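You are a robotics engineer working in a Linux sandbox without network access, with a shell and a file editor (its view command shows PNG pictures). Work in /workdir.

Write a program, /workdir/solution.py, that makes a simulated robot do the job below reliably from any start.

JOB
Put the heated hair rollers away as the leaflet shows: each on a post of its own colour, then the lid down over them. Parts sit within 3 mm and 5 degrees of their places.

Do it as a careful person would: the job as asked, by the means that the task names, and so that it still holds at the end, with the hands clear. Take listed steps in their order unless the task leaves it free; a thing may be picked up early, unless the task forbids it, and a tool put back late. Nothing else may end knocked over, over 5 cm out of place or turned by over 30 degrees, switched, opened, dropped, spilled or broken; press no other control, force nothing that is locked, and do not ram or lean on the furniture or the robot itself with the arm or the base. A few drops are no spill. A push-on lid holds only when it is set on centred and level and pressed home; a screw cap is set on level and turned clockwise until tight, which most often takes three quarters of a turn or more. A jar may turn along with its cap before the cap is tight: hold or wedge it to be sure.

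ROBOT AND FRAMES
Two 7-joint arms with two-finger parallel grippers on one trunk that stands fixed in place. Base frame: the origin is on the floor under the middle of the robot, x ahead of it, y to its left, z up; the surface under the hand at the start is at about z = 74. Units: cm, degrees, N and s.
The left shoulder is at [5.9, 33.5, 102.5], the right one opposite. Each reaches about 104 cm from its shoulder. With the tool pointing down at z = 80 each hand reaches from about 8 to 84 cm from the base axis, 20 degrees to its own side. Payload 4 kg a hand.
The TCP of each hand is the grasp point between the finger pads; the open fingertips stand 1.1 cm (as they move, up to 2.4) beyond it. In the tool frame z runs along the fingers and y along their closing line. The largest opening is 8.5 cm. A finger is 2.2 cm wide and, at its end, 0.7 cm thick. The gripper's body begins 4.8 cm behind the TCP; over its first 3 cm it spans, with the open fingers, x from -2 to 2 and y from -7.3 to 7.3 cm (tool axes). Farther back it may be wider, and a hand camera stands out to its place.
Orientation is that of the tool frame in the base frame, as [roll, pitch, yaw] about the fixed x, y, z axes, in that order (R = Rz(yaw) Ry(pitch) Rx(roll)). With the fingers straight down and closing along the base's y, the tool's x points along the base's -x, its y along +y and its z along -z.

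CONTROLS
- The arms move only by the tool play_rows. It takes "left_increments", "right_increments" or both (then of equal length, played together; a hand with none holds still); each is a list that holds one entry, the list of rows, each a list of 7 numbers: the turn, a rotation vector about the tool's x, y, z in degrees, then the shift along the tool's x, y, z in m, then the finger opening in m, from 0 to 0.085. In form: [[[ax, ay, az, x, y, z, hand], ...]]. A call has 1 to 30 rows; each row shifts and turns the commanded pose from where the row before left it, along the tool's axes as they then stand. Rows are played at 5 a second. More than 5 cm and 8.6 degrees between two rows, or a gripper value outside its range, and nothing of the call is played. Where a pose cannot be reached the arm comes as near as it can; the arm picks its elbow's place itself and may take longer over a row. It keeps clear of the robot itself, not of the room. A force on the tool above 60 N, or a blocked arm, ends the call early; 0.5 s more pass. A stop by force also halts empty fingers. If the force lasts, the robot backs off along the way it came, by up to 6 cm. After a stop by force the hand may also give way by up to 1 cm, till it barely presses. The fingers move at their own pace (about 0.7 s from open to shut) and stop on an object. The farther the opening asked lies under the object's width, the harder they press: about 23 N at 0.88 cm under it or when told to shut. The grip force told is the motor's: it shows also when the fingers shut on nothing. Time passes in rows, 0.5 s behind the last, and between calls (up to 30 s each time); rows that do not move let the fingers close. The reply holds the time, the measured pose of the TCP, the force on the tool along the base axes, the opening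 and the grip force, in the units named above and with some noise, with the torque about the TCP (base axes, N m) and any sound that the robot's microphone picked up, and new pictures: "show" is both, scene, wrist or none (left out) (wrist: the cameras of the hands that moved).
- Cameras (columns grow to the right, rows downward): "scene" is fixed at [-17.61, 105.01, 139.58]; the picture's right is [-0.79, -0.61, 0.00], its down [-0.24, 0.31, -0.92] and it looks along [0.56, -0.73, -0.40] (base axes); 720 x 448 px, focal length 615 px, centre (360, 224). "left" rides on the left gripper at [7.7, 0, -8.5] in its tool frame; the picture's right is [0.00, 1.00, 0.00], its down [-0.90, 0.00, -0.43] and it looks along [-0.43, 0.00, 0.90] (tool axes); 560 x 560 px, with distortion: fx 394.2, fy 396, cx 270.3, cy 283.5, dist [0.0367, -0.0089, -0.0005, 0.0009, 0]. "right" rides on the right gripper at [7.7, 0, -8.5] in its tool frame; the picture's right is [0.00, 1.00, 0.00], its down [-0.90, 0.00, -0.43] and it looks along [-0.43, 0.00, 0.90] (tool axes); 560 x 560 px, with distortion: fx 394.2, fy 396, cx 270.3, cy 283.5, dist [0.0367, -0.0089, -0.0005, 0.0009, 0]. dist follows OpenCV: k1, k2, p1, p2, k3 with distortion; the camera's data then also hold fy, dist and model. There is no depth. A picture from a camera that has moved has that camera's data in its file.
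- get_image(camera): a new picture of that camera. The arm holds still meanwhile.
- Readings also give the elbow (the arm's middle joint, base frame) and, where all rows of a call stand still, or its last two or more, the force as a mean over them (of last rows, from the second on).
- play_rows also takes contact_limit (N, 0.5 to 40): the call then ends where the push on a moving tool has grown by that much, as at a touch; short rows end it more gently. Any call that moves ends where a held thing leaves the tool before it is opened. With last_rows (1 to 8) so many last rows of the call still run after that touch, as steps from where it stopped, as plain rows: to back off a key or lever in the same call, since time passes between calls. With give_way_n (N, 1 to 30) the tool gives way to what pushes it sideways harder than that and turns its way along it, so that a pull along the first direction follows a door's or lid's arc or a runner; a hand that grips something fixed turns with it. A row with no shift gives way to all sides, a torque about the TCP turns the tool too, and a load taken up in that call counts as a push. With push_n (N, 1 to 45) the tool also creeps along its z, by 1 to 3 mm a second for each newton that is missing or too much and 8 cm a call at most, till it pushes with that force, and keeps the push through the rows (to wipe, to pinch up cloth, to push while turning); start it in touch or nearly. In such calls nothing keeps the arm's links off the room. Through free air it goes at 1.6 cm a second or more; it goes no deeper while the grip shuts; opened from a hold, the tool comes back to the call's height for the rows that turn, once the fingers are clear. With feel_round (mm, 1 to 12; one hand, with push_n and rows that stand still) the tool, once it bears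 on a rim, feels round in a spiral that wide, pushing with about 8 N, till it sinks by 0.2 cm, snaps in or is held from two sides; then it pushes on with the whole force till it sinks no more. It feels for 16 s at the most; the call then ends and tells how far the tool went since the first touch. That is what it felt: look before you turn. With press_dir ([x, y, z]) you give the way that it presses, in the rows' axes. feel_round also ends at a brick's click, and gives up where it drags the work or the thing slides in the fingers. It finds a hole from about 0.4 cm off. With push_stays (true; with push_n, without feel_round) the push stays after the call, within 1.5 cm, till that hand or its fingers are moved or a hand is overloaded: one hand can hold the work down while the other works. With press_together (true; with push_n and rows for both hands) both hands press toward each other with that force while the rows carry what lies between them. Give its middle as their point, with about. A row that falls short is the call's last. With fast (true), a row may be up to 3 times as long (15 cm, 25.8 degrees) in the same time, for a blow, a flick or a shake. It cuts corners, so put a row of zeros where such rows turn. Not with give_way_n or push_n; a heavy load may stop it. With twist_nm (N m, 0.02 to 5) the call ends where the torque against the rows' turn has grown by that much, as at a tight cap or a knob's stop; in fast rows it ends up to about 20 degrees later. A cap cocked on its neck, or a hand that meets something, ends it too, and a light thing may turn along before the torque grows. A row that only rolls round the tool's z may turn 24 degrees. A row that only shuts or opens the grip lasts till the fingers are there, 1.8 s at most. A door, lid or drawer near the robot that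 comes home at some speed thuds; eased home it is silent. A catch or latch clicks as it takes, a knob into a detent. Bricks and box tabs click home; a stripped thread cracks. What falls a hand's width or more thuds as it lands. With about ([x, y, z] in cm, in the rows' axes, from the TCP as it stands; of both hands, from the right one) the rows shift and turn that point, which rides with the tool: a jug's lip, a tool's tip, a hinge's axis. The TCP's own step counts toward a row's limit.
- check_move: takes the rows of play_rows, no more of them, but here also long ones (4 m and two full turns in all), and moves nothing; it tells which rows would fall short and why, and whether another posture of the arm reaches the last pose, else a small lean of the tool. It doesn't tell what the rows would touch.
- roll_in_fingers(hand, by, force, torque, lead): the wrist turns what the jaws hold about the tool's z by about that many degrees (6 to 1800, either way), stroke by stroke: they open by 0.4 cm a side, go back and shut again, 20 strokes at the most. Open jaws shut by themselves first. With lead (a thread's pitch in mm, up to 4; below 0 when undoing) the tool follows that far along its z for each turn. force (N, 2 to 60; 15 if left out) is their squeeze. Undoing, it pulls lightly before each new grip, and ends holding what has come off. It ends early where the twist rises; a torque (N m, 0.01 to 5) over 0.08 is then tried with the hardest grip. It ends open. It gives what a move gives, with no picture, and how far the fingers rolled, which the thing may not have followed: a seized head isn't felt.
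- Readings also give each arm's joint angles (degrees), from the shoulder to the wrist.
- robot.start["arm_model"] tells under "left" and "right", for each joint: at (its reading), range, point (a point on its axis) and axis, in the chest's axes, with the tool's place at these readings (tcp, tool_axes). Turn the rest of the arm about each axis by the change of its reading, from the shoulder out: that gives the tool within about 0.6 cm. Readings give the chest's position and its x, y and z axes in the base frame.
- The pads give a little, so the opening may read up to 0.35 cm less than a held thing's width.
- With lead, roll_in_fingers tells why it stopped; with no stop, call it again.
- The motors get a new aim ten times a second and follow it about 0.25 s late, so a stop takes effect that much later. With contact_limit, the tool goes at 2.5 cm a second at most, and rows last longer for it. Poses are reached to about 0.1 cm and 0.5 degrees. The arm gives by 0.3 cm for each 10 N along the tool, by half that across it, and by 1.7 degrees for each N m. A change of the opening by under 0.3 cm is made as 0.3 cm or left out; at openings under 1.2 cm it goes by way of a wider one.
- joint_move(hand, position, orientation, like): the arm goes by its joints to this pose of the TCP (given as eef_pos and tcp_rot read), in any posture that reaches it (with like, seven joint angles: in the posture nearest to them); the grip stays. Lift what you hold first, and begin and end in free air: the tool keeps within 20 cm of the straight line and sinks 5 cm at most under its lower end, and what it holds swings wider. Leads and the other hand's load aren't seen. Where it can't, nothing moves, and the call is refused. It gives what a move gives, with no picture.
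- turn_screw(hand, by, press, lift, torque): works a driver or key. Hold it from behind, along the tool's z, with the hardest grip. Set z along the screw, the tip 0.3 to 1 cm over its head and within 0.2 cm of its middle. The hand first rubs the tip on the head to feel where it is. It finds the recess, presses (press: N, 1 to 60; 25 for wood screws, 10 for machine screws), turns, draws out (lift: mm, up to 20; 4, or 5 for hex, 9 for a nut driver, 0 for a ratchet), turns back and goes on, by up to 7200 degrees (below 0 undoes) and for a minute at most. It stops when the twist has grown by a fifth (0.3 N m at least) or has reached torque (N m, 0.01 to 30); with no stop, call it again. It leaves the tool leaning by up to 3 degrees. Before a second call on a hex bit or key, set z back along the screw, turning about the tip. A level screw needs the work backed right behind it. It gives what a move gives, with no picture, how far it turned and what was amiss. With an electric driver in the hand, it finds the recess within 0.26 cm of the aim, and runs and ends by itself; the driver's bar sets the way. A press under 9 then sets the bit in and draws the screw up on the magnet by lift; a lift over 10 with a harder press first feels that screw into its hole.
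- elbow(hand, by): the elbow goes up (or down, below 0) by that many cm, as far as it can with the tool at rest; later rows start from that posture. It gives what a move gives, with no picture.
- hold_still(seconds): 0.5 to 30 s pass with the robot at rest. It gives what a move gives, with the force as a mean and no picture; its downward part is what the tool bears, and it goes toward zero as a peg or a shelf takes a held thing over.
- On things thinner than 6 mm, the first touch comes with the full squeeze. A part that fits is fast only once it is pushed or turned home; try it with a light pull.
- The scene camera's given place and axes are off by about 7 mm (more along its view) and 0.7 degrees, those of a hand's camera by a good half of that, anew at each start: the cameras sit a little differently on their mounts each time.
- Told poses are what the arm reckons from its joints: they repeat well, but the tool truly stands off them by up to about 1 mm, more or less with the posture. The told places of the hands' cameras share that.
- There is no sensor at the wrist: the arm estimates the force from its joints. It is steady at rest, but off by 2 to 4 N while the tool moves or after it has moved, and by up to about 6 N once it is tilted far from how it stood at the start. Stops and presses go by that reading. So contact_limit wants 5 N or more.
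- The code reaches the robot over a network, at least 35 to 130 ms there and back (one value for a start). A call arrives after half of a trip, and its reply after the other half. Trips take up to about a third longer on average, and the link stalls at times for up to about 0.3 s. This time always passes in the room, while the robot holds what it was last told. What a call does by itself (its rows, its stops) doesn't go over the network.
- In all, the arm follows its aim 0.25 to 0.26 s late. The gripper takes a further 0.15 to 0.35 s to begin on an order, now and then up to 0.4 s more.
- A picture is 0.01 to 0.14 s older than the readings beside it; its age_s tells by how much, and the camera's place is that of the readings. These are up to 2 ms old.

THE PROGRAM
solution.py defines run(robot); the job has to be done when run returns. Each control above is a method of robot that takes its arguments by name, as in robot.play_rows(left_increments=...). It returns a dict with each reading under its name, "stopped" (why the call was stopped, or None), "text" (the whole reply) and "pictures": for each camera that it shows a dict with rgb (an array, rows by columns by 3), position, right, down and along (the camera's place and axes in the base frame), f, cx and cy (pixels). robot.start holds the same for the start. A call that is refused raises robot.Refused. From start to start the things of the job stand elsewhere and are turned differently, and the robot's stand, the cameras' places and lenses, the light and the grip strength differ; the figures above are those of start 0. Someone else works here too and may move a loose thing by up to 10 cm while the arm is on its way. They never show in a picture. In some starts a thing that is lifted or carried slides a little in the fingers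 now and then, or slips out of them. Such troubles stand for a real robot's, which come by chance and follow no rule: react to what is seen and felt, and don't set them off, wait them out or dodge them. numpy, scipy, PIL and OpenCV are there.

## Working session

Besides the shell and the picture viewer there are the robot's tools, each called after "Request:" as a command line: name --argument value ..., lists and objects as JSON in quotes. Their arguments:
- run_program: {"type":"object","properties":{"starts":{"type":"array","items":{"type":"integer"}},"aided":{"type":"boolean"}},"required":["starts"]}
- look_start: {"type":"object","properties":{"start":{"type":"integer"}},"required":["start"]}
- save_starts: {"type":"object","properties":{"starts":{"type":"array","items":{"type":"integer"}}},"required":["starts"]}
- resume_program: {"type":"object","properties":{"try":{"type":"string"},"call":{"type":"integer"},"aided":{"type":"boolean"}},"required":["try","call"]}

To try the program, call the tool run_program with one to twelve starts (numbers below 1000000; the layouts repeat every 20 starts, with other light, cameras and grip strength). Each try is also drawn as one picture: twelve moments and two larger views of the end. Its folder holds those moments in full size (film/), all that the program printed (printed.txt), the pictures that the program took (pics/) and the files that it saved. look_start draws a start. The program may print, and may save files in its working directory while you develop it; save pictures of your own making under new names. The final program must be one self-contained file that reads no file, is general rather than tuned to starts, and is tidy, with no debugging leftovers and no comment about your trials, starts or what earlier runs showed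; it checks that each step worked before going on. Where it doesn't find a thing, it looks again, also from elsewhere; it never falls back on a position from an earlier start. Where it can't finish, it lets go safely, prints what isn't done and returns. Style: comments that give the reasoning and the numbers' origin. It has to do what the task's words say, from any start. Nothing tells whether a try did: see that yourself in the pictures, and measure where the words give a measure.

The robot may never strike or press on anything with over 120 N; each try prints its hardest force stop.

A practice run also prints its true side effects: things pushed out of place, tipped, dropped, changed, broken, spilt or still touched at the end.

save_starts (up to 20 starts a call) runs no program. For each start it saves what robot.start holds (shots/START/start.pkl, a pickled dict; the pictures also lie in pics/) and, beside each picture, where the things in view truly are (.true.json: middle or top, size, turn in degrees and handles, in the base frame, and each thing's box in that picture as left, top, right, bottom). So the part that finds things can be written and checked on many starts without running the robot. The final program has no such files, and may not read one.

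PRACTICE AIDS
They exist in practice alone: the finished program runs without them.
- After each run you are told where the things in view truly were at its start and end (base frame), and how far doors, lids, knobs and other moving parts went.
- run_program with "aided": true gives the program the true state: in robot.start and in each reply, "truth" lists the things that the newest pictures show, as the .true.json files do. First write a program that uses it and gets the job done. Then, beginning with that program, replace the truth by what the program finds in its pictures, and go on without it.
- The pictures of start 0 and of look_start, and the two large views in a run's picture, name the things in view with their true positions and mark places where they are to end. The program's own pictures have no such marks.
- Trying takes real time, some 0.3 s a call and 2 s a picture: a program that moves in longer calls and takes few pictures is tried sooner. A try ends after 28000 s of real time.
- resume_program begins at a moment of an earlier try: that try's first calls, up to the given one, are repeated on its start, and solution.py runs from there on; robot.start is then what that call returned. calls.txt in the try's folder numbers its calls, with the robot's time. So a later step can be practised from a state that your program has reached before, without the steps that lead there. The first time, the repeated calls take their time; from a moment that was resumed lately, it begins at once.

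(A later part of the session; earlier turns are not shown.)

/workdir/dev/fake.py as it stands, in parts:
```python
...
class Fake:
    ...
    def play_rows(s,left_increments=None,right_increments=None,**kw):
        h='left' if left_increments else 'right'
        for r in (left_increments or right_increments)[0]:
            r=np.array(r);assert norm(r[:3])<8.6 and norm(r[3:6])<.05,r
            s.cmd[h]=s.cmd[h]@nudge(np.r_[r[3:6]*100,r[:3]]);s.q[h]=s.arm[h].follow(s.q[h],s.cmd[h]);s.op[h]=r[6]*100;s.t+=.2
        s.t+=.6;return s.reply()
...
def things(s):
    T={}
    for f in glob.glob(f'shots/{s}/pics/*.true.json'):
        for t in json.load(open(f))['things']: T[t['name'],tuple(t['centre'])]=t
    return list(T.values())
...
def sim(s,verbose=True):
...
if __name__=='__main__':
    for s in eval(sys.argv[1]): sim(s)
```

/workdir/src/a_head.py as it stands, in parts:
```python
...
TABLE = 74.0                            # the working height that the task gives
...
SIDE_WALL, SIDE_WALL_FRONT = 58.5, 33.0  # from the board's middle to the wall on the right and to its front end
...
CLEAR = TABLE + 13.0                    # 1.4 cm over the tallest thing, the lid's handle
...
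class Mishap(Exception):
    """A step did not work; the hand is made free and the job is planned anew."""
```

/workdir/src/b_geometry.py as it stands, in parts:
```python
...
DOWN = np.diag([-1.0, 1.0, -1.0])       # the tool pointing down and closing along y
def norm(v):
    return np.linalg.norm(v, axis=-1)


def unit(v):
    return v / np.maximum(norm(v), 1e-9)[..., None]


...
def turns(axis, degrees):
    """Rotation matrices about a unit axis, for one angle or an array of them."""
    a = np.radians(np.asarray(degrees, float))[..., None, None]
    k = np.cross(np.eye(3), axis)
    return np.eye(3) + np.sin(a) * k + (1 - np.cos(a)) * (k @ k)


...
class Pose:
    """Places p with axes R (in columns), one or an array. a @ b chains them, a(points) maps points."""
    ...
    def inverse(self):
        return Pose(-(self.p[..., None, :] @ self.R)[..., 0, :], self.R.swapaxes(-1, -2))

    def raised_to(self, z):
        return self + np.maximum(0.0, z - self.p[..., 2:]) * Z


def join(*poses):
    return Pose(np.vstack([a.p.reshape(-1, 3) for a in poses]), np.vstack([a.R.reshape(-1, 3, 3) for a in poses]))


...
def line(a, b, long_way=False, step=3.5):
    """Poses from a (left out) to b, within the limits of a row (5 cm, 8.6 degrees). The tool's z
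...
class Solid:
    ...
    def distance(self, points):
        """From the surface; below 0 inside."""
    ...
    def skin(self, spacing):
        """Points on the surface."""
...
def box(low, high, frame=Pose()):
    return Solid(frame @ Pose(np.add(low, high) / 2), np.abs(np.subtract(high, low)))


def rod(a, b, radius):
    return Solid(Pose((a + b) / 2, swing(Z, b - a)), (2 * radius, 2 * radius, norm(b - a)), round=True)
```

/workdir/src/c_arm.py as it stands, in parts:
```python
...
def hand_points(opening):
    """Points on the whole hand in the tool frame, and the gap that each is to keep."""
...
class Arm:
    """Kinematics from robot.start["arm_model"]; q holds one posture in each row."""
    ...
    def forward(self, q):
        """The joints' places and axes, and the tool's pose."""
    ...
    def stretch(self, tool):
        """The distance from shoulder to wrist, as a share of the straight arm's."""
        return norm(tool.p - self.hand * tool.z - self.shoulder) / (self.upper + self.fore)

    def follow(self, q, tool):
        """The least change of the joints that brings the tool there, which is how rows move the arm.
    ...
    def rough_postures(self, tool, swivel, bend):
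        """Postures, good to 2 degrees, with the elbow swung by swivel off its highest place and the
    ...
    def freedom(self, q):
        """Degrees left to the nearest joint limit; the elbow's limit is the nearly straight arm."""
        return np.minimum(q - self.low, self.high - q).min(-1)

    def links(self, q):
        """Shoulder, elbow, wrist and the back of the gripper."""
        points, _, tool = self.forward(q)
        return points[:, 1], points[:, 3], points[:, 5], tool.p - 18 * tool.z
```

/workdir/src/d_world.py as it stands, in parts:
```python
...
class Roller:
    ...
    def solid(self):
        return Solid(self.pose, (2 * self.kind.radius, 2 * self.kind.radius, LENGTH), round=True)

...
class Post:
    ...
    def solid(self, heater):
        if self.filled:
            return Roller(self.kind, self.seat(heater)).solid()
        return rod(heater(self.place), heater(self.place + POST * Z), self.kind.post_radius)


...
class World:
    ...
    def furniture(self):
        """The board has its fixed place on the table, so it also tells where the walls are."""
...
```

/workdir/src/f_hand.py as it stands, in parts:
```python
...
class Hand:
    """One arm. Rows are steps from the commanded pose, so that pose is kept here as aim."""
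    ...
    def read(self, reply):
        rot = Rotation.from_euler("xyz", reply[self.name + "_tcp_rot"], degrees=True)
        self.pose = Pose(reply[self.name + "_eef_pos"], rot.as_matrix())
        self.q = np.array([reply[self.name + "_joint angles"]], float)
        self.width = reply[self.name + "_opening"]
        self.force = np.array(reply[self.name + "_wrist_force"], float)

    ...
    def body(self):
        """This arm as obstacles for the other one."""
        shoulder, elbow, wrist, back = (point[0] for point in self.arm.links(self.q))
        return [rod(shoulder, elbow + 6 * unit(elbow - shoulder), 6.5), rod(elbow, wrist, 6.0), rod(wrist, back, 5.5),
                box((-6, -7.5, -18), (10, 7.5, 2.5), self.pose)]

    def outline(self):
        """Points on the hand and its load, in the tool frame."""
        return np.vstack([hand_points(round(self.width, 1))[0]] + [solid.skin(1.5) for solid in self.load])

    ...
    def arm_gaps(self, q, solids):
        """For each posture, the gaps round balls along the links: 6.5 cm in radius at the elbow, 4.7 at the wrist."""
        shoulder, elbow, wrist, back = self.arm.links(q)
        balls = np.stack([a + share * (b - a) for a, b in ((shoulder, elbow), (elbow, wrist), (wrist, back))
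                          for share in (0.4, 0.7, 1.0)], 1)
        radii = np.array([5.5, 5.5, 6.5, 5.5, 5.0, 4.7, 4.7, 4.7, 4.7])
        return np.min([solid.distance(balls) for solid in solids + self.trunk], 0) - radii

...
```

```bash
cd /workdir; cat > dev/t8.py <<'E'
exec(open('dev/fake.py').read().split("if __name__")[0])
LOG=[]
ot,os_=Hand.trace,Hand.safe
def trace(self,q,path):
    r=ot(self,q,path)
    if r is None:
        st=self.arm.stretch(path).max();qq=q;why=f'stretch {st:.3f}'
        if st<=.99:
            for i in range(len(path)):
                n=self.arm.follow(qq,path[i])
                if self.arm.freedom(n)[0]<min(10,self.arm.freedom(q)[0]-1) or np.abs(n-qq).max()>20: why=f'row {i}/{len(path)} {n[0].round()} step {np.abs(n-qq).max():.0f}';break
                qq=n
        LOG.append('trace '+why)
    return r
def safe(self,q,free):
    r=os_(self,q,free)
    if not r:
        S=self.world.furniture()+self.other.body()+self.trunk+self.world.things()
        g=self.arm_gaps(q,S);bad=np.argwhere(g<np.minimum(2,g[0]-.2));pts=self.arm.forward(q[:free])[2](self.outline())
        if len(bad):
            tr=self.trunk;self.trunk=[];k=np.argmin([self.arm_gaps(q[[bad[0][0]]],[s])[0,bad[0][1]] for s in S]);self.trunk=tr
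            LOG.append(f'arm step,ball {bad[0]} of {len(q)} solid {k} min {g.min():.1f} q {q[bad[0][0]].round()} end {q[-1].round()}')
        else: LOG.append(f'hand {np.array([s.distance(pts).min() for s in S[:11]])}')
    return r
Hand.trace,Hand.safe=trace,safe
of=Hand.find_way
def fw(self,goal,then):
    if not LOG or LOG[-1]=='ok': LOG.clear()
    LOG.append(f'--- {self.name} from {self.aim.p} {self.q[0]} to {goal.p} z {goal.z} x {goal.x}');r=of(self,goal,then);LOG.append('ok' if r else 'FAIL');return r
Hand.find_way=fw
for s in eval(sys.argv[1]):
    try: sim(s)
    except Mishap as e: print(s,e)
    print('\n'.join(LOG[:int(sys.argv[2])]));LOG.clear()
E
python3 dev/t8.py "[0,11,14,15]" 22
```

```text
0 the right arm finds no way to the side
--- right from [32.5  9.8 84.8] [  0.3  68.3 -33.3 131.8  58.  -52.6  29.5] to [ 34.  -32.5 107. ] z [ 0.  0. -1.] x [0.7 0.7 0. ]
arm step,ball [11  2] of 23 solid 4 min -2.3 q [-18.  40. -82. 118.  42.  37.  -3.] end [ -73.   31. -110.  104.   29.   88.    3.]
trace row 34/55 [ -24.   70. -128.  114.   57.   99.  171.] step 6
trace row 7/25 [-17.  41. -75. 124.  98.  -1. -46.] step 28
trace row 7/58 [-17.  41. -75. 124.  98.  -1. -46.] step 28
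trace row 7/9 [ -8.  47. -76. 120.  68.  20. -17.] step 20
trace row 7/11 [-17.  41. -75. 124.  98.  -1. -46.] step 28
trace row 8/12 [-14.  26. -62. 122. 114. -19. -69.] step 35
trace row 7/9 [ -8.  47. -76. 120.  68.  20. -17.] step 20
trace row 7/11 [-17.  41. -75. 124.  98.  -1. -46.] step 28
trace row 8/12 [-14.  26. -62. 122. 114. -19. -69.] step 35
arm step,ball [4 2] of 17 solid 4 min -2.4 q [-17.  40. -87. 113.  40.  41.  -1.] end [ -72.   33. -111.  104.   30.   89.    2.]
trace row 28/49 [ -21.   71. -133.  111.   56.  105.  168.] step 6
arm step,ball [3 2] of 17 solid 4 min -2.3 q [-13.  41. -86. 111.  42.  40.  -1.] end [ -72.   33. -111.  104.   30.   89.    1.]
trace row 28/49 [ -19.   71. -135.  110.   56.  108.  167.] step 6
arm step,ball [6 2] of 30 solid 4 min -1.4 q [-16.  40. -82. 111.  44.  38.   0.] end [ -84.   19. -105.  104.   18.   81.   20.]
arm step,ball [5 2] of 30 solid 4 min -0.7 q [-14.  40. -81. 111.  45.  35.   1.] end [-103.    7. -109.  104.    7.   78.   37.]
arm step,ball [6 2] of 30 solid 4 min -2.6 q [-15.  41. -82. 111.  46.  38.  -2.] end [ -75.   29. -109.  104.   27.   87.    6.]
arm step,ball [6 2] of 30 solid 4 min -4.2 q [-14.  42. -83. 111.  46.  39.  -3.] end [ -67.   38. -114.  104.   34.   93.   -6.]
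arm step,ball [5 2] of 30 solid 4 min -1.4 q [-14.  40. -84. 109.  43.  39.   1.] end [ -84.   19. -105.  104.   18.   81.   20.]
arm step,ball [5 2] of 30 solid 4 min -0.8 q [-15.  39. -84. 109.  42.  39.   2.] end [-103.    7. -109.  104.    7.   78.   37.]
arm step,ball [5 2] of 30 solid 4 min -2.6 q [-13.  41. -84. 109.  44.  39.  -1.] end [ -75.   29. -109.  104.   27.   87.    6.]
11 cpu 7 t 58 jm 0 pu>post:l0(0,0) pu>post:l15(1,0) pu>post:r30(1,1) NOROUTE place
--- right from [ 55.4 -26.1  77.2] [  8.5  46.1  15.8  97.3 -38.6  45.2 -58.9] to [34.3 48.3 91.4] z [-0.2  0.9 -0.3] x [-0.1  0.2  1. ]
trace stretch 1.002
trace stretch 1.002
trace stretch 1.035
trace stretch 1.035
trace stretch 1.002
trace stretch 1.002
trace stretch 1.035
trace stretch 1.035
trace stretch 1.002
trace stretch 1.002
trace stretch 1.035
trace stretch 1.035
trace stretch 1.002
trace stretch 1.002
trace stretch 1.035
trace stretch 1.035
trace stretch 1.002
trace stretch 1.002
trace stretch 1.035
trace stretch 1.035
FAIL
14 cpu 16 t 17 jm 0 pu>post:l0(1,0) NOROUTE pick
--- left from [66.7 23.9 95.7] [ 11.8  46.    8.2  53.4  -6.   81.  136.9] to [51.5 -9.7 91.5] z [ 0.  0. -1.] x [-1.  -0.3  0. ]
arm step,ball [12  0] of 21 solid 9 min 1.1 q [ 44.  49.   3.  55.  -2.  76. 123.] end [ 44.  48.   3.  52.  -2.  80. 123.]
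trace row 44/58 [  65.   60.   70.   59.  -54.   90. -172.] step 7
arm step,ball [12  5] of 22 solid 8 min 1.1 q [ 44.  47.   3.  46.  -2.  87. 123.] end [ 44.  48.   3.  52.  -2.  80. 123.]
trace row 43/59 [  62.   55.   68.   52.  -50.   96. -168.] step 7
arm step,ball [26  5] of 36 solid 8 min 1.1 q [ 36.  51. -19.  54.  15.  77. 114.] end [ 36.  50. -19.  51.  14.  81. 114.]
arm step,ball [26  5] of 36 solid 8 min 1.1 q [ 29.  54. -36.  54.  29.  80. 107.] end [ 30.  53. -37.  51.  29.  84. 107.]
arm step,ball [26  5] of 36 solid 8 min 1.1 q [ 25.  58. -53.  53.  43.  84. 100.] end [ 25.  57. -53.  50.  42.  88. 101.]
arm step,ball [26  5] of 36 solid 8 min 1.1 q [ 22.  63. -68.  53.  56.  90.  95.] end [ 23.  62. -69.  50.  55.  93.  96.]
arm step,ball [26  5] of 37 solid 8 min 1.1 q [ 37.  49. -19.  45.  14.  87. 115.] end [ 36.  50. -18.  51.  14.  81. 115.]
arm step,ball [26  5] of 37 solid 8 min 1.1 q [ 31.  52. -36.  45.  28.  90. 109.] end [ 30.  53. -36.  51.  28.  83. 108.]
arm step,ball [26  5] of 37 solid 8 min 1.1 q [ 27.  55. -53.  45.  41.  93. 104.] end [ 26.  57. -53.  50.  42.  87. 102.]
arm step,ball [26  5] of 37 solid 8 min 1.1 q [ 25.  60. -69.  44.  54.  98.  99.] end [ 23.  62. -68.  50.  55.  93.  97.]
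arm step,ball [27  5] of 37 solid 8 min 1.1 q [ 36.  51. -19.  54.  15.  77. 114.] end [ 36.  50. -19.  51.  14.  81. 114.]
arm step,ball [27  5] of 37 solid 8 min 1.1 q [ 29.  54. -36.  54.  29.  80. 107.] end [ 30.  53. -37.  51.  29.  84. 107.]
arm step,ball [27  5] of 37 solid 8 min 1.1 q [ 25.  58. -53.  53.  43.  84. 100.] end [ 25.  57. -53.  50.  42.  88. 101.]
arm step,ball [27  5] of 37 solid 8 min 1.1 q [ 22.  63. -68.  53.  56.  90.  95.] end [ 23.  62. -69.  50.  55.  93.  96.]
arm step,ball [12  5] of 21 solid 8 min 1.1 q [ 41.  49.  -5.  54.   4.  76. 120.] end [ 41.  49.  -5.  52.   4.  80. 120.]
trace row 43/58 [  63.   57.   63.   60.  -48.   87. -167.] step 7
arm step,ball [12  5] of 22 solid 8 min 1.1 q [ 41.  48.  -5.  46.   4.  87. 120.] end [ 41.  49.  -5.  52.   4.  80. 120.]
trace row 43/59 [  60.   53.   61.   52.  -44.   94. -171.] step 7
arm step,ball [26  5] of 36 solid 8 min 1.1 q [ 36.  51. -19.  54.  15.  77. 114.] end [ 36.  50. -19.  51.  14.  81. 114.]
15 the right arm finds no way to the side
--- right from [34.  10.3 84.8] [  3.8  65.5 -28.3 129.2  61.2 -55.7  22.5] to [ 34.  -42.5 107. ] z [ 0.  0. -1.] x [0.7 0.7 0. ]
trace row 6/25 [ -5.  48. -68. 119.  52.  13.   2.] step 25
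trace row 6/55 [ -5.  48. -68. 119.  52.  13.   2.] step 25
trace row 7/28 [ -3.  28. -48. 122.  98. -23. -50.] step 22
trace row 7/58 [ -3.  28. -48. 122.  98. -23. -50.] step 22
trace row 6/9 [ -2.  37. -53. 122.  99.  -9. -48.] step 29
trace row 7/11 [ -3.  28. -48. 122.  98. -23. -50.] step 22
trace row 8/12 [ -4.  23. -47. 119. 107. -27. -63.] step 22
trace row 6/9 [ -2.  37. -53. 122.  99.  -9. -48.] step 29
trace row 7/11 [ -3.  28. -48. 122.  98. -23. -50.] step 22
trace row 8/12 [ -4.  23. -47. 119. 107. -27. -63.] step 22
trace row 6/12 [ -5.  48. -68. 119.  52.  13.   2.] step 25
trace row 6/62 [ -5.  48. -68. 119.  52.  13.   2.] step 25
trace row 7/14 [ -3.  28. -48. 122.  98. -23. -50.] step 22
trace row 7/65 [ -3.  28. -48. 122.  98. -23. -50.] step 22
trace row 6/9 [ -2.  37. -53. 122.  99.  -9. -48.] step 29
trace row 7/11 [ -3.  28. -48. 122.  98. -23. -50.] step 22
trace row 8/12 [ -4.  23. -47. 119. 107. -27. -63.] step 22
trace row 6/21 [ -5.  48. -68. 119.  52.  13.   2.] step 25
trace row 6/55 [ -5.  48. -68. 119.  52.  13.   2.] step 25
trace row 7/23 [ -3.  28. -48. 122.  98. -23. -50.] step 22
trace row 7/58 [ -3.  28. -48. 122.  98. -23. -50.] step 22
```

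```bash
cd /workdir; cat > src/f_hand.py <<'E'


# ---------------------------------------------------------------- moving a hand

class Hand:
    """One arm. Rows are steps from the commanded pose, so that pose is kept here as aim."""

    def __init__(self, robot, name, world):
        self.robot, self.name, self.world = robot, name, world
        self.arm = Arm(robot.start, name)
        self.side = np.sign(self.arm.shoulder[1])
        self.trunk = [box((-40, -18, 0), (12, 18, 200)), rod(self.arm.shoulder * [1, 1, 0], self.arm.shoulder, 6.0)]
        self.read(robot.start)
        self.aim, self.opening = self.pose, 8.5
        self.load = []              # solids in the tool frame
        self.mount = Pose()         # the camera's true pose in its told one
        self.other = None
        self.dice = np.random.default_rng(0)

    # ---- the robot's controls

    def read(self, reply):
        rot = Rotation.from_euler("xyz", reply[self.name + "_tcp_rot"], degrees=True)
        self.pose = Pose(reply[self.name + "_eef_pos"], rot.as_matrix())
        self.q = np.array([reply[self.name + "_joint angles"]], float)
        self.width = reply[self.name + "_opening"]

    def play(self, path, **stops):
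        """Runs through the poses; False if the robot ended the move early."""
        steps = join(self.aim, path)[:-1].inverse() @ join(path)
        rows = np.column_stack([Rotation.from_matrix(np.array(steps.R)).as_rotvec(degrees=True), steps.p / 100,
                                np.full(len(steps), self.opening / 100)])
        for first in range(0, len(rows), 30):
            reply = self.robot.play_rows(**{self.name + "_increments": [rows[first:first + 30].tolist()]}, **stops)
            self.read(reply)
            if reply["stopped"] or "out of reach" in reply["text"]:
                self.aim = self.pose
                return False
        self.aim = join(path)[-1]
        return True

    def set_jaws(self, opening):
        if opening != self.opening:
            self.opening = opening
            self.play(self.aim)

    def joint_move(self, q):
        tool = self.arm.forward(q[None])[2][0]
        angles = Rotation.from_matrix(np.array(tool.R)).as_euler("xyz", degrees=True)
        reply = self.robot.joint_move(hand=self.name, position=tool.p.tolist(), orientation=angles.tolist(), like=q.tolist())
        self.read(reply)
        self.aim = self.pose if reply["stopped"] else tool
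        return not reply["stopped"]

    # ---- keeping clear

    def body(self, q, grow=0.0):
        """This arm as obstacles for the other one."""
        shoulder, elbow, wrist, back = (point[0] for point in self.arm.links(q))
        return [rod(shoulder, elbow + 6 * unit(elbow - shoulder), 6.0 + grow), rod(elbow, wrist, 6.0 + grow),
                rod(wrist, back, 5.5 + grow), box(np.array([-6, -7.5, -18]) - grow, np.array([10, 7.5, 2.5]) + grow,
                                                  self.arm.forward(q)[2][0])]

    def outline(self):
        """Points on the hand and its load, in the tool frame."""
        return np.vstack([hand_points(round(self.width, 1))[0]] + [solid.skin(1.5) for solid in self.load])

    def lifted(self, tools, extra=0.0):
        """The tool poses, raised until hand and load pass over everything on the table."""
        lowest = tools(self.outline())[..., 2].min(-1)
        return tools + np.maximum(0, CLEAR + extra - lowest)[..., None] * Z

    def arm_gaps(self, q, solids):
        """For each posture, the gaps round balls along the links: 6.5 cm in radius at the elbow, 4.7 at the wrist."""
        shoulder, elbow, wrist, back = self.arm.links(q)
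        balls = np.stack([a + share * (b - a) for a, b in ((shoulder, elbow), (elbow, wrist), (wrist, back))
                          for share in (0.4, 0.7, 1.0)], 1)
        radii = np.array([5.5, 5.5, 6.5, 5.5, 5.0, 4.7, 4.7, 4.7, 4.7])
        return np.min([solid.distance(balls) for solid in solids + self.trunk], 0) - radii

    def stands(self, tool):
        """The postures for a tool pose that are 15 degrees from the joints' ends, 3 cm from the room
        and 6 cm from the other arm where it parks."""
        q = self.arm.postures(tool)
        if not len(q):
            return q
        solids = self.world.furniture() + self.world.things() + self.other.body(self.other.rest_posture(), 3.0)
        return q[(self.arm.freedom(q) > 15) & (self.arm_gaps(q, solids).min(1) > 3)]

    def safe(self, q, hand_too=True):
        """Whether along these postures the arm keeps 2 cm from everything and the hand 1 cm from the room.
        A part that starts nearer than that must only not get nearer."""
        solids = self.world.furniture() + self.other.body(self.other.q)
        gaps = self.arm_gaps(q, solids + self.world.things())
        if (gaps < np.minimum(2.0, gaps[0] - 0.2)).any():
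            return False
        if hand_too:
            points = self.arm.forward(q)[2](self.outline())
            gaps = np.min([solid.distance(points) for solid in solids + self.trunk], 0)
        return not hand_too or not (gaps < np.minimum(1.0, gaps[0] - 0.2)).any()

    def trace(self, q, *paths):
        """The postures that rows along the paths will lead to, or None if the arm cannot follow."""
        postures = [q]
        if paths:
            path = join(*paths)
            # 10 degrees from the joints' ends, since the forecast is good to a few.
            least = min(10, self.arm.freedom(q)[0] - 1)
            for i in range(len(path)):
                postures.append(self.arm.follow(postures[-1], path[i]))
                if (self.arm.stretch(path[i]) > 0.99 or self.arm.freedom(postures[-1])[0] < least
                        or np.abs(postures[-1] - postures[-2]).max() > 20):
                    return None
        return np.vstack(postures)

    def can_go_on(self, q, paths):
        postures = self.trace(q, *paths)
        return postures is not None and self.safe(postures, hand_too=False)

    # ---- ways through free air: up, over the things, down

    def by_rows(self, goal, then):
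        """Along a straight line, the wrist rolling either way round."""
        for extra in (0, 9):
            up, over = self.lifted(self.aim, extra), self.lifted(goal, extra)
            for long_way in (False, True):
                path = join(line(self.aim, up), self.lifted(line(up, over, long_way), extra), line(over, goal))
                postures = self.trace(self.q, path)
                if postures is not None and self.safe(postures) and self.can_go_on(postures[-1:], then):
                    return [(self.play, path)]
        return None

    def sweep(self, *corners):
        """Stops for joint moves along straight lines between the postures, or None if that is not safe."""
        q = np.vstack([np.linspace(a, b, 24, endpoint=False) for a, b in zip(corners, corners[1:])] + [corners[-1]])
        tools = self.arm.forward(q)[2]
        lowest = tools(self.outline())[..., 2].min(1)
        if lowest.min() < min(CLEAR, lowest[0]) - 0.7 or self.arm.freedom(q[1:]).min() < 2 or not self.safe(q):
            return None
        # joint_move allows 20 cm off the straight line and 5 cm under its lower end; shorter pieces keep to that.
        for span in (24, 12, 8, 4):
            pieces = [tools.p[i:i + span + 1] for i in range(0, len(q) - 1, span)]
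            if all(norm(p - np.linspace(p[0], p[-1], len(p))).max() < 15 and p[:, 2].min() > p[[0, -1], 2].min() - 3
                   for p in pieces):
                break
        return q[span::span]

    def by_joints(self, goal, then, detour=False):
        """Slower, but it chooses the posture: near the present one, far from the joints' ends, the elbow high.
        Where the straight sweep is not safe, sweeps by way of postures scattered round its middle are tried."""
        rises = [line(self.aim, self.lifted(self.aim, extra)) for extra in (4, 0)] + [join(self.aim)]
        rise = next((path for path in rises if self.can_go_on(self.q, [path])), rises[-1])
        first = self.trace(self.q, rise)
        first = self.q[0] if first is None else first[-1]
        ends = []
        for over in (self.lifted(goal, 4), self.lifted(goal)):
            q = self.stands(over)
            if len(q):
                merit = 3 * self.arm.freedom(q) + 25 * self.arm.links(q)[1][:, 2] - np.abs(q - first).sum(1)
                good = (end for end in q[np.argsort(-merit)] if self.can_go_on(end[None], [line(over, goal), *then]))
                ends += islice(good, 3)
        for attempt in range(int(detour), 25):
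            for end in ends:
                middle = (first + end) / 2 + self.dice.normal(0, 1, 7) * [15, 15, 20, 15, 15, 20, 0]
                stops = self.sweep(first, middle, end) if attempt else self.sweep(first, end)
                if stops is not None:
                    return [(self.play, rise)] + [(self.joint_move, q) for q in stops] + [(self.slide, goal)]
        return None

    def slide(self, goal, step=3.5, **stops):
        return self.play(line(self.aim, goal, step=step), **stops)

    def travel(self, goal, *then, rows=True):
        """Goes to the goal in a posture from which the paths then can follow; False if there is no safe way."""
        for attempt in range(4):
            steps = rows and self.by_rows(goal, then) or self.by_joints(goal, then, detour=attempt > 0)
            if not steps:
                break
            try:
                if all(move(argument) for move, argument in steps):
                    return True
                raise Mishap(f"the {self.name} arm was stopped on its way")
            except self.robot.Refused:
                pass                # the robot's own check found fault with a joint move: another way is sought
        return False

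    def rest_pose(self):
        """High, back and to its own side, out of the other arm's way and view, the wrist's roll in mid range."""
        y = max(self.arm.shoulder[1] + 12 * self.side, self.world.board.p[1] - SIDE_WALL + 14)
        return Pose((30, y, TABLE + 31), turns(Z, 110 * self.side) @ DOWN)

    def rest_posture(self):
        return self.arm.rough_postures(join(self.rest_pose()), 0, 1)

    def park(self):
        if norm(self.aim.p - self.rest_pose().p) > 1 and not self.travel(self.rest_pose(), rows=False):
            raise Mishap(f"the {self.name} arm finds no way to the side")

    def choices(self, tools, costs):
        """The tool poses that this arm can take, also at travelling height, as (cost, index), the cheapest first.
        A nearly straight arm follows badly; long turns of the joints and nearness to their ends cost too."""
        high = tools.raised_to(CLEAR + 7)
        stretch = np.maximum(self.arm.stretch(tools), self.arm.stretch(high))
        q = self.arm.rough_postures(tools, 0, self.q[0, 5])
        costs = (costs + np.where(stretch > 0.985, np.inf, 60 * np.maximum(0, stretch - 0.93))
                 + np.abs(q - self.q).max(1) / 150 + np.maximum(0, 40 - self.arm.freedom(q)) / 20)
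        for i in np.argsort(costs)[:np.isfinite(costs).sum()]:
            if len(self.stands(tools[i])) and len(self.stands(high[i])):
                yield costs[i], i
E
export OMP_NUM_THREADS=1 OPENBLAS_NUM_THREADS=1; sed -i 's/    for s in eval(sys.argv\[1\]): sim(s)/    for s in eval(sys.argv[1]):\n        try: sim(s)\n        except Mishap as e: print(s,e,DBG["log"])/' dev/fake.py; (python3 dev/fake.py "range(0,10)" > view/f0.txt 2>&1 &) ; timeout 550 python3 dev/fake.py "range(10,20)" > view/f1.txt 2>&1; sleep 15; cat view/f0.txt view/f1.txt
```

```text
0 cpu 13 t 352 jm 29 pu>post:l0(0,0) pu>post:r15(1,0) pu>post:r30(0,1) pu>post:l0(5,0) pi>post:l0(1,1) pi>post:l15(0,0) pi>post:r15(1,2) piL>lay:r90(2,2)[34.   8.5] piL>stand:r75(3,9)[32.5 16. ] pi>post:r0(1,5) te>post:l0(1,1) te>post:l0(0,1) te>post:l15(2,1) te>post:l30(0,4) teL>stand:r75(8,8)[32.5 17.5] te>post:l0(2,1)
1 cpu 15 t 368 jm 34 pu>post:l0(0,0) pu>post:l15(4,0) puL>stand:r75(4,9)![38.5 22.5] pu>post:l0(2,0) puL>stand:r75(5,8)[32.5  0. ] pu>post:l0(1,0) pi>post:l0(0,1) pi>post:l0(0,1) pi>post:l30(0,1) pi>post:r30(1,4) te>post:r15(0,1) te>post:r15(0,1) te>post:l0(1,1) te>post:r15(1,3) te>post:l15(6,3)
2 cpu 13 t 354 jm 29 pu>post:r0(0,0) pu>post:r15(0,0) pu>post:l15(3,0) puL>stand:l65(3,4)[49.  45.5] pu>post:l0(1,1) pi>post:l0(0,0) pi>post:l15(0,0) pi>post:r15(1,2) pi>post:r15(0,2) te>post:r0(0,1) te>post:r0(0,1) te>post:r15(1,1) teL>stand:r75(4,8)[32.5 -2.5] te>post:l0(1,1) teL>lay:r125(5,5)[32.5 -2.5] teL>stand:r65(5,4)[32.5 12.5] te>post:r0(0,1)
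3 cpu 13 t 284 jm 18 pu>post:l0(1,0) pu>post:l30(1,0) pu>post:r30(1,0) puL>lay:r90(3,1)[41.5  0. ] puL>stand:r65(2,4)[34. 15.] pu>post:l0(2,1) pi>post:l15(0,1) pi>post:l15(2,1) pi>post:l30(0,1) NOPLAN pink[array([ 88.6, -14.1,  75.5])] te>post:l0(0,0) te>post:l0(0,1) te>post:l30(0,1) te>post:l30(0,4) te>post:r15(1,4)
4 cpu 9 t 222 jm 9 pu>post:l0(0,0) pu>post:l15(0,0) pu>post:l30(1,0)! pu>post:r15(3,1) pi>post:r0(0,1) pi>post:r15(0,0) pi>post:r15(0,2) pi>post:r0(0,3) te>post:r0(0,1) te>post:r0(0,1) te>post:r15(0,1) te>post:r15(1,3) te>post:l15(2,3)
5 cpu 14 t 358 jm 26 pu>post:l0(0,0) pu>post:l15(0,0) pu>post:r15(1,1) pu>post:l0(4,1) pi>post:r15(1,0) pi>post:r15(1,0) piL>stand:r75(4,10)[38.5 32. ] pi>post:l0(2,1) piL>stand:r75(5,10)[38.5 32. ] pi>post:l0(2,2) te>post:l0(0,1) te>post:r0(1,1) te>post:r15(0,1) te>post:r15(1,2) teL>stand:l65(3,4)[32.5 -2.5] te>post:l0(1,1)
6 cpu 9 t 207 jm 17 pu>post:l0(1,0) pu>post:l15(0,0) pu>post:l15(0,0) pu>post:l0(3,0) pi>post:l0(0,1) pi>post:r30(1,0) piL>stand:r75(5,9)[32.5 12.5] pi>post:l15(2,1) piL>lay:r90E(1,2)[34.  5.] NOROUTE pick
7 cpu 15 t 272 jm 21 pu>post:r0(1,0) pu>post:r15(0,1) pu>post:r30(1,1) puL>lay:r90(5,1)[40. 14.] puL>stand:r75(1,10)![34. 20.] pu>post:l15(2,1) pi>post:r0(1,0) pi>post:r15(1,1) piL>stand:r75(4,9)![34. 20.] pi>post:l15(2,1) te>stand:r15(1,0)[41.5 21.5] piL>lay:r90E(3,2)[34.  5.] NOROUTE pick
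8 cpu 15 t 392 jm 38 pu>post:r15(0,0) pu>post:l15(1,0) pu>post:l0(1,0) pu>post:l15(2,0) pi>post:l0(0,1) pi>post:r15(1,0) pi>post:r15(0,1) piL>stand:r75(4,9)[32.5  0. ] pi>post:l0(1,2) te>post:l0(0,1) te>post:l0(1,1) te>post:r15(1,1) te>post:l15(4,2) teL>lay:r125(4,4)[32.5  7.5] teL>stand:r75(5,9)[32.5  7.5] te>post:l0(2,1)
9 cpu 14 t 331 jm 25 pu>post:l0(0,0) pu>post:r0(1,0) pu>post:r15(0,1) pu>post:l30(2,1) pi>post:r0(1,0) pi>post:r15(0,2) pi>post:r15(5,3) piL>stand:r75(4,9)[ 32.5 -10. ] pi>post:l0(1,1) te>post:l15(0,1) te>post:r15(1,2) te>post:r15(0,3) te>post:r30(0,3) teL>stand:r55(4,2)[34. 20.] te>post:l0(2,3)
10 cpu 13 t 337 jm 16 pu>post:r0(0,0) pu>post:r15(0,0) pu>post:r0(0,1) pu>post:r15(2,1) pi>post:r15(1,1) pi>post:r15(1,0) piL>stand:r75(4,9)[34. 15.] pi>post:l15(2,2) piL>lay:r90(2,2)[32.5  0. ] piL>stand:l65(3,3)[ 37. -39.] pi>post:r0(2,2) te>post:r0(0,1) te>post:r0(0,1) te>post:r15(0,1) te>post:l15(5,3) teL>stand:l55(4,2)[ 53.5 -30. ] te>post:r0(1,1)
11 the right arm finds no way to the side ['pu>post:l0(0,0)', 'pu>post:l15(1,0)', 'pu>post:r30(1,1)', 'puL>stand:r75(3,8)[40.  22.5]', 'pu>post:l0(2,0)', 'pi>post:l0(0,0)', 'pi>post:l15(0,0)', 'pi>post:r15(1,1)', 'piL>stand:r75(4,10)[32.5 16.5]']
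12 cpu 9 t 229 jm 12 pu>post:r15(0,0) pu>post:r15(0,1) pu>post:r15(0,1) pu>post:r30(3,2) pi>post:r0(0,1) pi>post:r15(1,1) pi>post:l0(1,2) pi>post:r15(3,2) te>post:r0(0,0) te>post:r0(0,1) te>post:r15(0,1) te>post:r0(1,1) te>post:r15(3,2)
13 cpu 15 t 330 jm 27 pu>post:l0(1,0) pu>post:l30(1,0) puL>stand:r65(5,4)[34. 20.] pu>post:r30(0,1) puL>stand:r75(3,9)[34. 20.] pu>post:l0(2,1) pi>post:l0(0,0) pi>post:l30(1,1) pi>post:r30(1,4) piL>stand:r75(4,9)[34. 20.] pi>post:l15(2,2) te>post:l0(0,1) te>post:l0(0,1) te>post:l15(0,1) te>post:l15(0,2) te>post:r15(1,2)
14 cpu 3 t 62 jm 3 pu>post:l0(0,0) pu>post:l0(0,0) pu>post:l30(1,1) NOROUTE pick
15 cpu 10 t 284 jm 12 pu>post:r0(0,0) pu>post:r0(0,1) pu>post:r15(0,0) pu>post:r15(0,0) pi>post:r15(0,0) pi>post:r0(0,1) pi>post:r0(1,1) piL>stand:r75(3,9)[34.  16.5] pi>post:r0(1,2) te>post:r0(1,1) te>post:r15(1,1) te>post:r15(1,1) te>post:r15(6,3) teL>lay:r125(4,6)[32.5 -7.5] teL>stand:l75(4,7)[ 53.5 -30. ] te>post:r0(1,1)
16 the right arm finds no way to the side ['pu>post:l15(0,0)', 'pu>post:r15(1,0)', 'pu>post:l15(5,0)', 'puL>stand:r75(4,9)![32.5  2.5]', 'pu>post:l0(2,0)', 'pi>post:l0(0,1)', 'pi>post:l0(1,1)', 'pi>post:r15(1,1)', 'piL>lay:r110(4,4)[32.5  2.5]', 'piL>stand:r65(2,4)[32.5 17.5]', 'pi>post:l0(2,2)', 'te>post:l0(1,1)', 'te>post:l15(0,1)', 'te>post:l15(1,1)', 'te>post:l0(4,1)', 'teL>stand:r75(4,8)[32.5 17.5]']
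17 cpu 9 t 219 jm 11 pu>post:l0(0,0) pu>post:l15(1,0) pu>post:l15(2,0) pu>post:l15(3,1) pi>post:l15(0,0) pi>post:r0(1,1) pi>post:r15(1,1) pi>post:r15(2,2) te>post:r0(0,1) te>post:r0(0,1) te>post:r15(0,1) te>post:r15(1,3) te>post:l0(4,1)
18 cpu 10 t 235 jm 13 pu>post:l0(0,0) pu>post:r0(1,0) pu>post:r0(1,0) pu>post:r15(1,0) pi>post:r0(0,1) pi>post:r15(0,1) pi>post:r0(0,2) pi>post:r15(1,3) te>post:r15(0,1) te>post:r15(0,3) te>post:r15(0,3) te>post:l15(1,2) te>post:r15(1,5)
19 cpu 20 t 467 jm 34 pu>post:r15(0,0) pu>post:l15(1,0) puL>stand:l65(1,3)[41.5 47.5] pu>post:l0(1,0) puL>lay:r90(7,2)[32.5 10. ] puL>stand:r75(2,9)[32.5 17.5] pu>post:l0(2,0) pi>post:l15(0,0) pi>post:r0(1,1) pi>post:r15(1,1) piL>lay:r90(2,2)[32.5 10. ] piL>stand:r75(3,9)[32.5 17.5] pi>post:l0(2,2) te>post:r15(1,1) te>post:r15(0,1) te>post:r15(0,1) teL>stand:r75(4,9)[35.5 40. ] te>post:l15(2,3) teL>stand:r75(5,8)[32.5 17.5] te>post:l0(2,1)
```

```bash
cd /workdir; cat > dev/t8.py <<'E'
exec(open('dev/fake.py').read().split("if __name__")[0])
LOG=[]
ot,os_,osw=Hand.trace,Hand.safe,Hand.sweep
def trace(self,q,*paths):
    r=ot(self,q,*paths)
    if r is None:
        path=join(*paths);st=self.arm.stretch(path).max();qq=q;why=f'stretch {st:.3f}'
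        if st<=.99:
            for i in range(len(path)):
                n=self.arm.follow(qq,path[i])
                if self.arm.freedom(n)[0]<min(10,self.arm.freedom(q)[0]-1) or np.abs(n-qq).max()>20: why=f'row {i}/{len(path)} {n[0].round()} step {np.abs(n-qq).max():.0f}';break
                qq=n
        LOG.append('trace '+why)
    return r
def safe(self,q,hand_too=True):
    r=os_(self,q,hand_too)
    if not r:
        S=self.world.furniture()+self.other.body(self.other.q)+self.trunk+self.world.things()
        g=self.arm_gaps(q,S);bad=np.argwhere(g<np.minimum(2,g[0]-.2));pts=self.arm.forward(q)[2](self.outline())
        if len(bad):
            tr=self.trunk;self.trunk=[];k=np.argmin([self.arm_gaps(q[[bad[0][0]]],[s])[0,bad[0][1]] for s in S]);self.trunk=tr
            LOG.append(f'arm step,ball {bad[0]} of {len(q)} solid {k} min {g.min():.1f} q {q[bad[0][0]].round()} end {q[-1].round()}')
        else: LOG.append(f'hand {np.array([s.distance(pts).min() for s in S[:11]])}')
    return r
def sweep(self,*c):
    n=len(LOG);r=osw(self,*c)
    if r is None and n==len(LOG):
        q=np.vstack([np.linspace(a,b,24) for a,b in zip(c,c[1:])]);l=self.arm.forward(q)[2](self.outline())[...,2].min(1);LOG.append(f'sweep low {l[0]:.1f} {l.min():.1f} {c[-1].round()}')
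    return r
Hand.trace,Hand.safe,Hand.sweep=trace,safe,sweep
of=Hand.travel
def fw(self,goal,*then,**k):
    if not LOG or LOG[-1]=='ok': LOG.clear()
    LOG.append(f'--- {self.name} from {self.aim.p} {self.q[0]} to {goal.p} z {goal.z} x {goal.x} board {self.world.board.p[1]}');r=of(self,goal,*then,**k);LOG.append('ok' if r else 'FAIL');return r
Hand.travel=fw
if __name__=='__main__':
  for s in eval(sys.argv[1]):
    try: sim(s)
    except Mishap as e: print(s,e)
    print('\n'.join(LOG[:int(sys.argv[2])]));LOG.clear()
E
python3 dev/t8.py "[11,16,6,7,14]" 12 | cut -c1-220
```

```text
11 the right arm finds no way to the side
--- right from [32.5 10.3 84.8] [  3.7  66.6 -29.8 131.5  58.4 -56.   26.7] to [ 30.  -29.5 105. ] z [ 0.  0. -1.] x [0.3 0.9 0. ] board 15.0
arm step,ball [1 2] of 25 solid 4 min -6.9 q [ -4.  49. -41. 133.  57. -44.  14.] end [ -91.   20. -118.  112.   18.   78.   38.]
arm step,ball [1 2] of 25 solid 4 min -7.8 q [ -4.  49. -41. 133.  57. -44.  13.] end [ -77.   29. -117.  112.   26.   83.   23.]
arm step,ball [1 2] of 25 solid 4 min -6.5 q [ -5.  48. -42. 133.  57. -44.  14.] end [-117.   11. -131.  112.    9.   75.   53.]
arm step,ball [1 2] of 25 solid 4 min -6.9 q [ -4.  49. -41. 133.  57. -44.  14.] end [ -91.   20. -118.  112.   18.   78.   38.]
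arm step,ball [1 2] of 25 solid 4 min -7.8 q [ -4.  49. -41. 133.  57. -44.  13.] end [ -77.   29. -117.  112.   26.   83.   23.]
arm step,ball [1 2] of 25 solid 4 min -6.5 q [ -5.  48. -42. 133.  57. -44.  14.] end [-117.   11. -131.  112.    9.   75.   53.]
arm step,ball [1 2] of 49 solid 4 min -2.8 q [ -3.  48. -39. 133.  58. -45.  13.] end [ -91.   20. -118.  112.   18.   78.   38.]
sweep low 91.0 76.8 [ -77.   29. -117.  112.   26.   83.   23.]
arm step,ball [1 2] of 49 solid 4 min -8.7 q [ -3.  50. -40. 134.  59. -48.  13.] end [-117.   11. -131.  112.    9.   75.   53.]
arm step,ball [2 2] of 49 solid 4 min -4.9 q [ -3.  49. -39. 132.  57. -44.  14.] end [ -91.   20. -118.  112.   18.   78.   38.]
sweep low 91.0 88.4 [ -77.   29. -117.  112.   26.   83.   23.]
16 the right arm finds no way to the side
--- right from [32.5 10.9 84.9] [  4.7  66.4 -30.  131.1  57.5 -56.   26.5] to [ 30.  -34.5 105. ] z [ 0.  0. -1.] x [0.3 0.9 0. ] board 10.0
arm step,ball [3 2] of 25 solid 4 min -4.4 q [-12.  46. -48. 131.  53. -33.  17.] end [-103.   20. -119.  112.   17.   78.   50.]
arm step,ball [4 2] of 25 solid 4 min -5.4 q [-14.  47. -51. 130.  52. -27.  16.] end [ -89.   29. -118.  112.   26.   83.   35.]
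arm step,ball [3 2] of 25 solid 4 min -4.2 q [-16.  45. -50. 131.  51. -34.  19.] end [-130.   11. -133.  113.    9.   75.   65.]
arm step,ball [3 2] of 25 solid 4 min -4.4 q [-12.  46. -48. 131.  53. -33.  17.] end [-103.   20. -119.  112.   17.   78.   50.]
arm step,ball [4 2] of 25 solid 4 min -5.4 q [-14.  47. -51. 130.  52. -27.  16.] end [ -89.   29. -118.  112.   26.   83.   35.]
arm step,ball [3 2] of 25 solid 4 min -4.2 q [-16.  45. -50. 131.  51. -34.  19.] end [-130.   11. -133.  113.    9.   75.   65.]
sweep low 91.0 91.0 [-103.   20. -119.  112.   17.   78.   50.]
sweep low 91.0 84.1 [ -89.   29. -118.  112.   26.   83.   35.]
arm step,ball [5 2] of 49 solid 4 min -1.2 q [-15.  42. -52. 128.  46. -31.  18.] end [-130.   11. -133.  113.    9.   75.   65.]
arm step,ball [9 2] of 49 solid 4 min 1.5 q [-16.  36. -57. 128.  51. -27.  20.] end [-103.   20. -119.  112.   17.   78.   50.]
sweep low 91.0 78.2 [ -89.   29. -118.  112.   26.   83.   35.]
6 cpu 10 t 207 jm 17 pu>post:l0(1,0) pu>post:l15(0,0) pu>post:l15(0,0) pu>post:l0(3,0) pi>post:l0(0,1) pi>post:r30(1,0) piL>stand:r75(5,9)[32.5 12.5] pi>post:l15(2,1) piL>lay:r90E(1,2)[34.  5.] NOROUTE pick
--- right from [32.7  3.7 87.1] [ 32.6  27.9 -31.4 114.6  36.1  31.1 136.3] to [31.2  7.8 86.4] z [ 0.3 -0.3 -0.9] x [-0.6  0.6 -0.4] board 20.0
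arm step,ball [5 1] of 17 solid 9 min -4.6 q [ 44.  28. -24. 106.  31.  45. 112.] end [70. 42. -4. 87. 27. 67. 48.]
trace row 5/42 [ 29.  29. -42. 109.  40.  44. 165.] step 5
arm step,ball [9 2] of 23 solid 9 min -3.7 q [ 41.  23. -31.  95.  27.  63. 111.] end [ 65.  42. -13.  86.  32.  69.  43.]
trace row 6/48 [ 23.  21. -46. 102.  27.  54. 166.] step 5
FAIL
7 cpu 19 t 272 jm 21 pu>post:r0(1,0) pu>post:r15(0,1) pu>post:r30(1,1) puL>lay:r90(5,1)[40. 14.] puL>stand:r75(1,10)![34. 20.] pu>post:l15(2,1) pi>post:r0(1,0) pi>post:r15(1,1) piL>stand:r75(4,9)![34. 20.] pi>post:l15(2,
--- right from [32.7  3.7 87.1] [ 20.   34.3 -51.2 114.2  53.   39.4 121.3] to [31.2  7.8 86.4] z [ 0.3 -0.3 -0.9] x [-0.6  0.6 -0.4] board 5.0
arm step,ball [10  1] of 17 solid 9 min -0.9 q [ 46.  36. -34.  95.  41.  64.  70.] end [ 59.  44. -23.  86.  39.  72.  38.]
trace row 8/42 [ 19.  40. -64. 107.  57.  59. 171.] step 6
arm step,ball [14  1] of 23 solid 9 min -1.0 q [ 45.  32. -38.  85.  37.  79.  70.] end [ 56.  45. -27.  86.  41.  74.  36.]
trace row 9/48 [ 13.  33. -72.  99.  46.  67. 169.] step 5
FAIL
14 cpu 6 t 62 jm 3 pu>post:l0(0,0) pu>post:l0(0,0) pu>post:l30(1,1) NOROUTE pick
--- right from [ 30.  -24.5 105. ] [ -99.2    9.7 -124.4  110.8    8.3   74.9   42.2] to [ 69.5 -23.   87. ] z [ 0.1  0.3 -1. ] x [-0.2 -0.9 -0.3] board 20.0
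arm step,ball [6 2] of 28 solid 9 min -4.9 q [-112.  -12. -111.  106.  -15.   70.   41.] end [-156.  -64. -114.   60.  -70.   89.  -73.]
trace row 12/29 [-140.  -24. -129.   97.  -27.   69.  172.] step 8
arm step,ball [6 2] of 31 solid 9 min -5.0 q [-111.  -10. -111.  104.  -13.   73.   39.] end [-156.  -64. -113.   60.  -71.   89.  -72.]
trace row 12/32 [-138.  -23. -127.   92.  -26.   75.  169.] step 8
arm step,ball [4 4] of 25 solid 4 min -11.4 q [ -81.   16. -101.  102.   32.   50.   50.] end [ 10.  48.  19.  56. 150. -76.  88.]
arm step,ball [3 4] of 25 solid 4 min -11.8 q [ -85.   15. -104.  104.   24.   55.   49.] end [ 17.  51.  37.  57. 136. -81.  94.]
arm step,ball [3 4] of 25 solid 4 min -13.9 q [ -84.   15. -102.  104.   23.   55.   49.] end [ 23.  55.  54.  57. 123. -87.  99.]
arm step,ball [4 4] of 25 solid 4 min -11.4 q [ -81.   16. -101.  102.   32.   51.   50.] end [ 10.  50.  19.  60. 149. -71.  90.]
arm step,ball [3 4] of 25 solid 4 min -12.3 q [ -85.   15. -104.  104.   24.   56.   49.] end [ 18.  53.  37.  60. 135. -76.  97.]
arm step,ball [3 4] of 25 solid 4 min -13.3 q [ -84.   16. -102.  105.   22.   55.   50.] end [ 23.  57.  54.  61. 122. -83. 102.]
arm step,ball [11  4] of 49 solid 4 min -7.1 q [ -65.   21. -103.   98.   45.   28.   53.] end [ 10.  48.  19.  56. 150. -76.  88.]
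```

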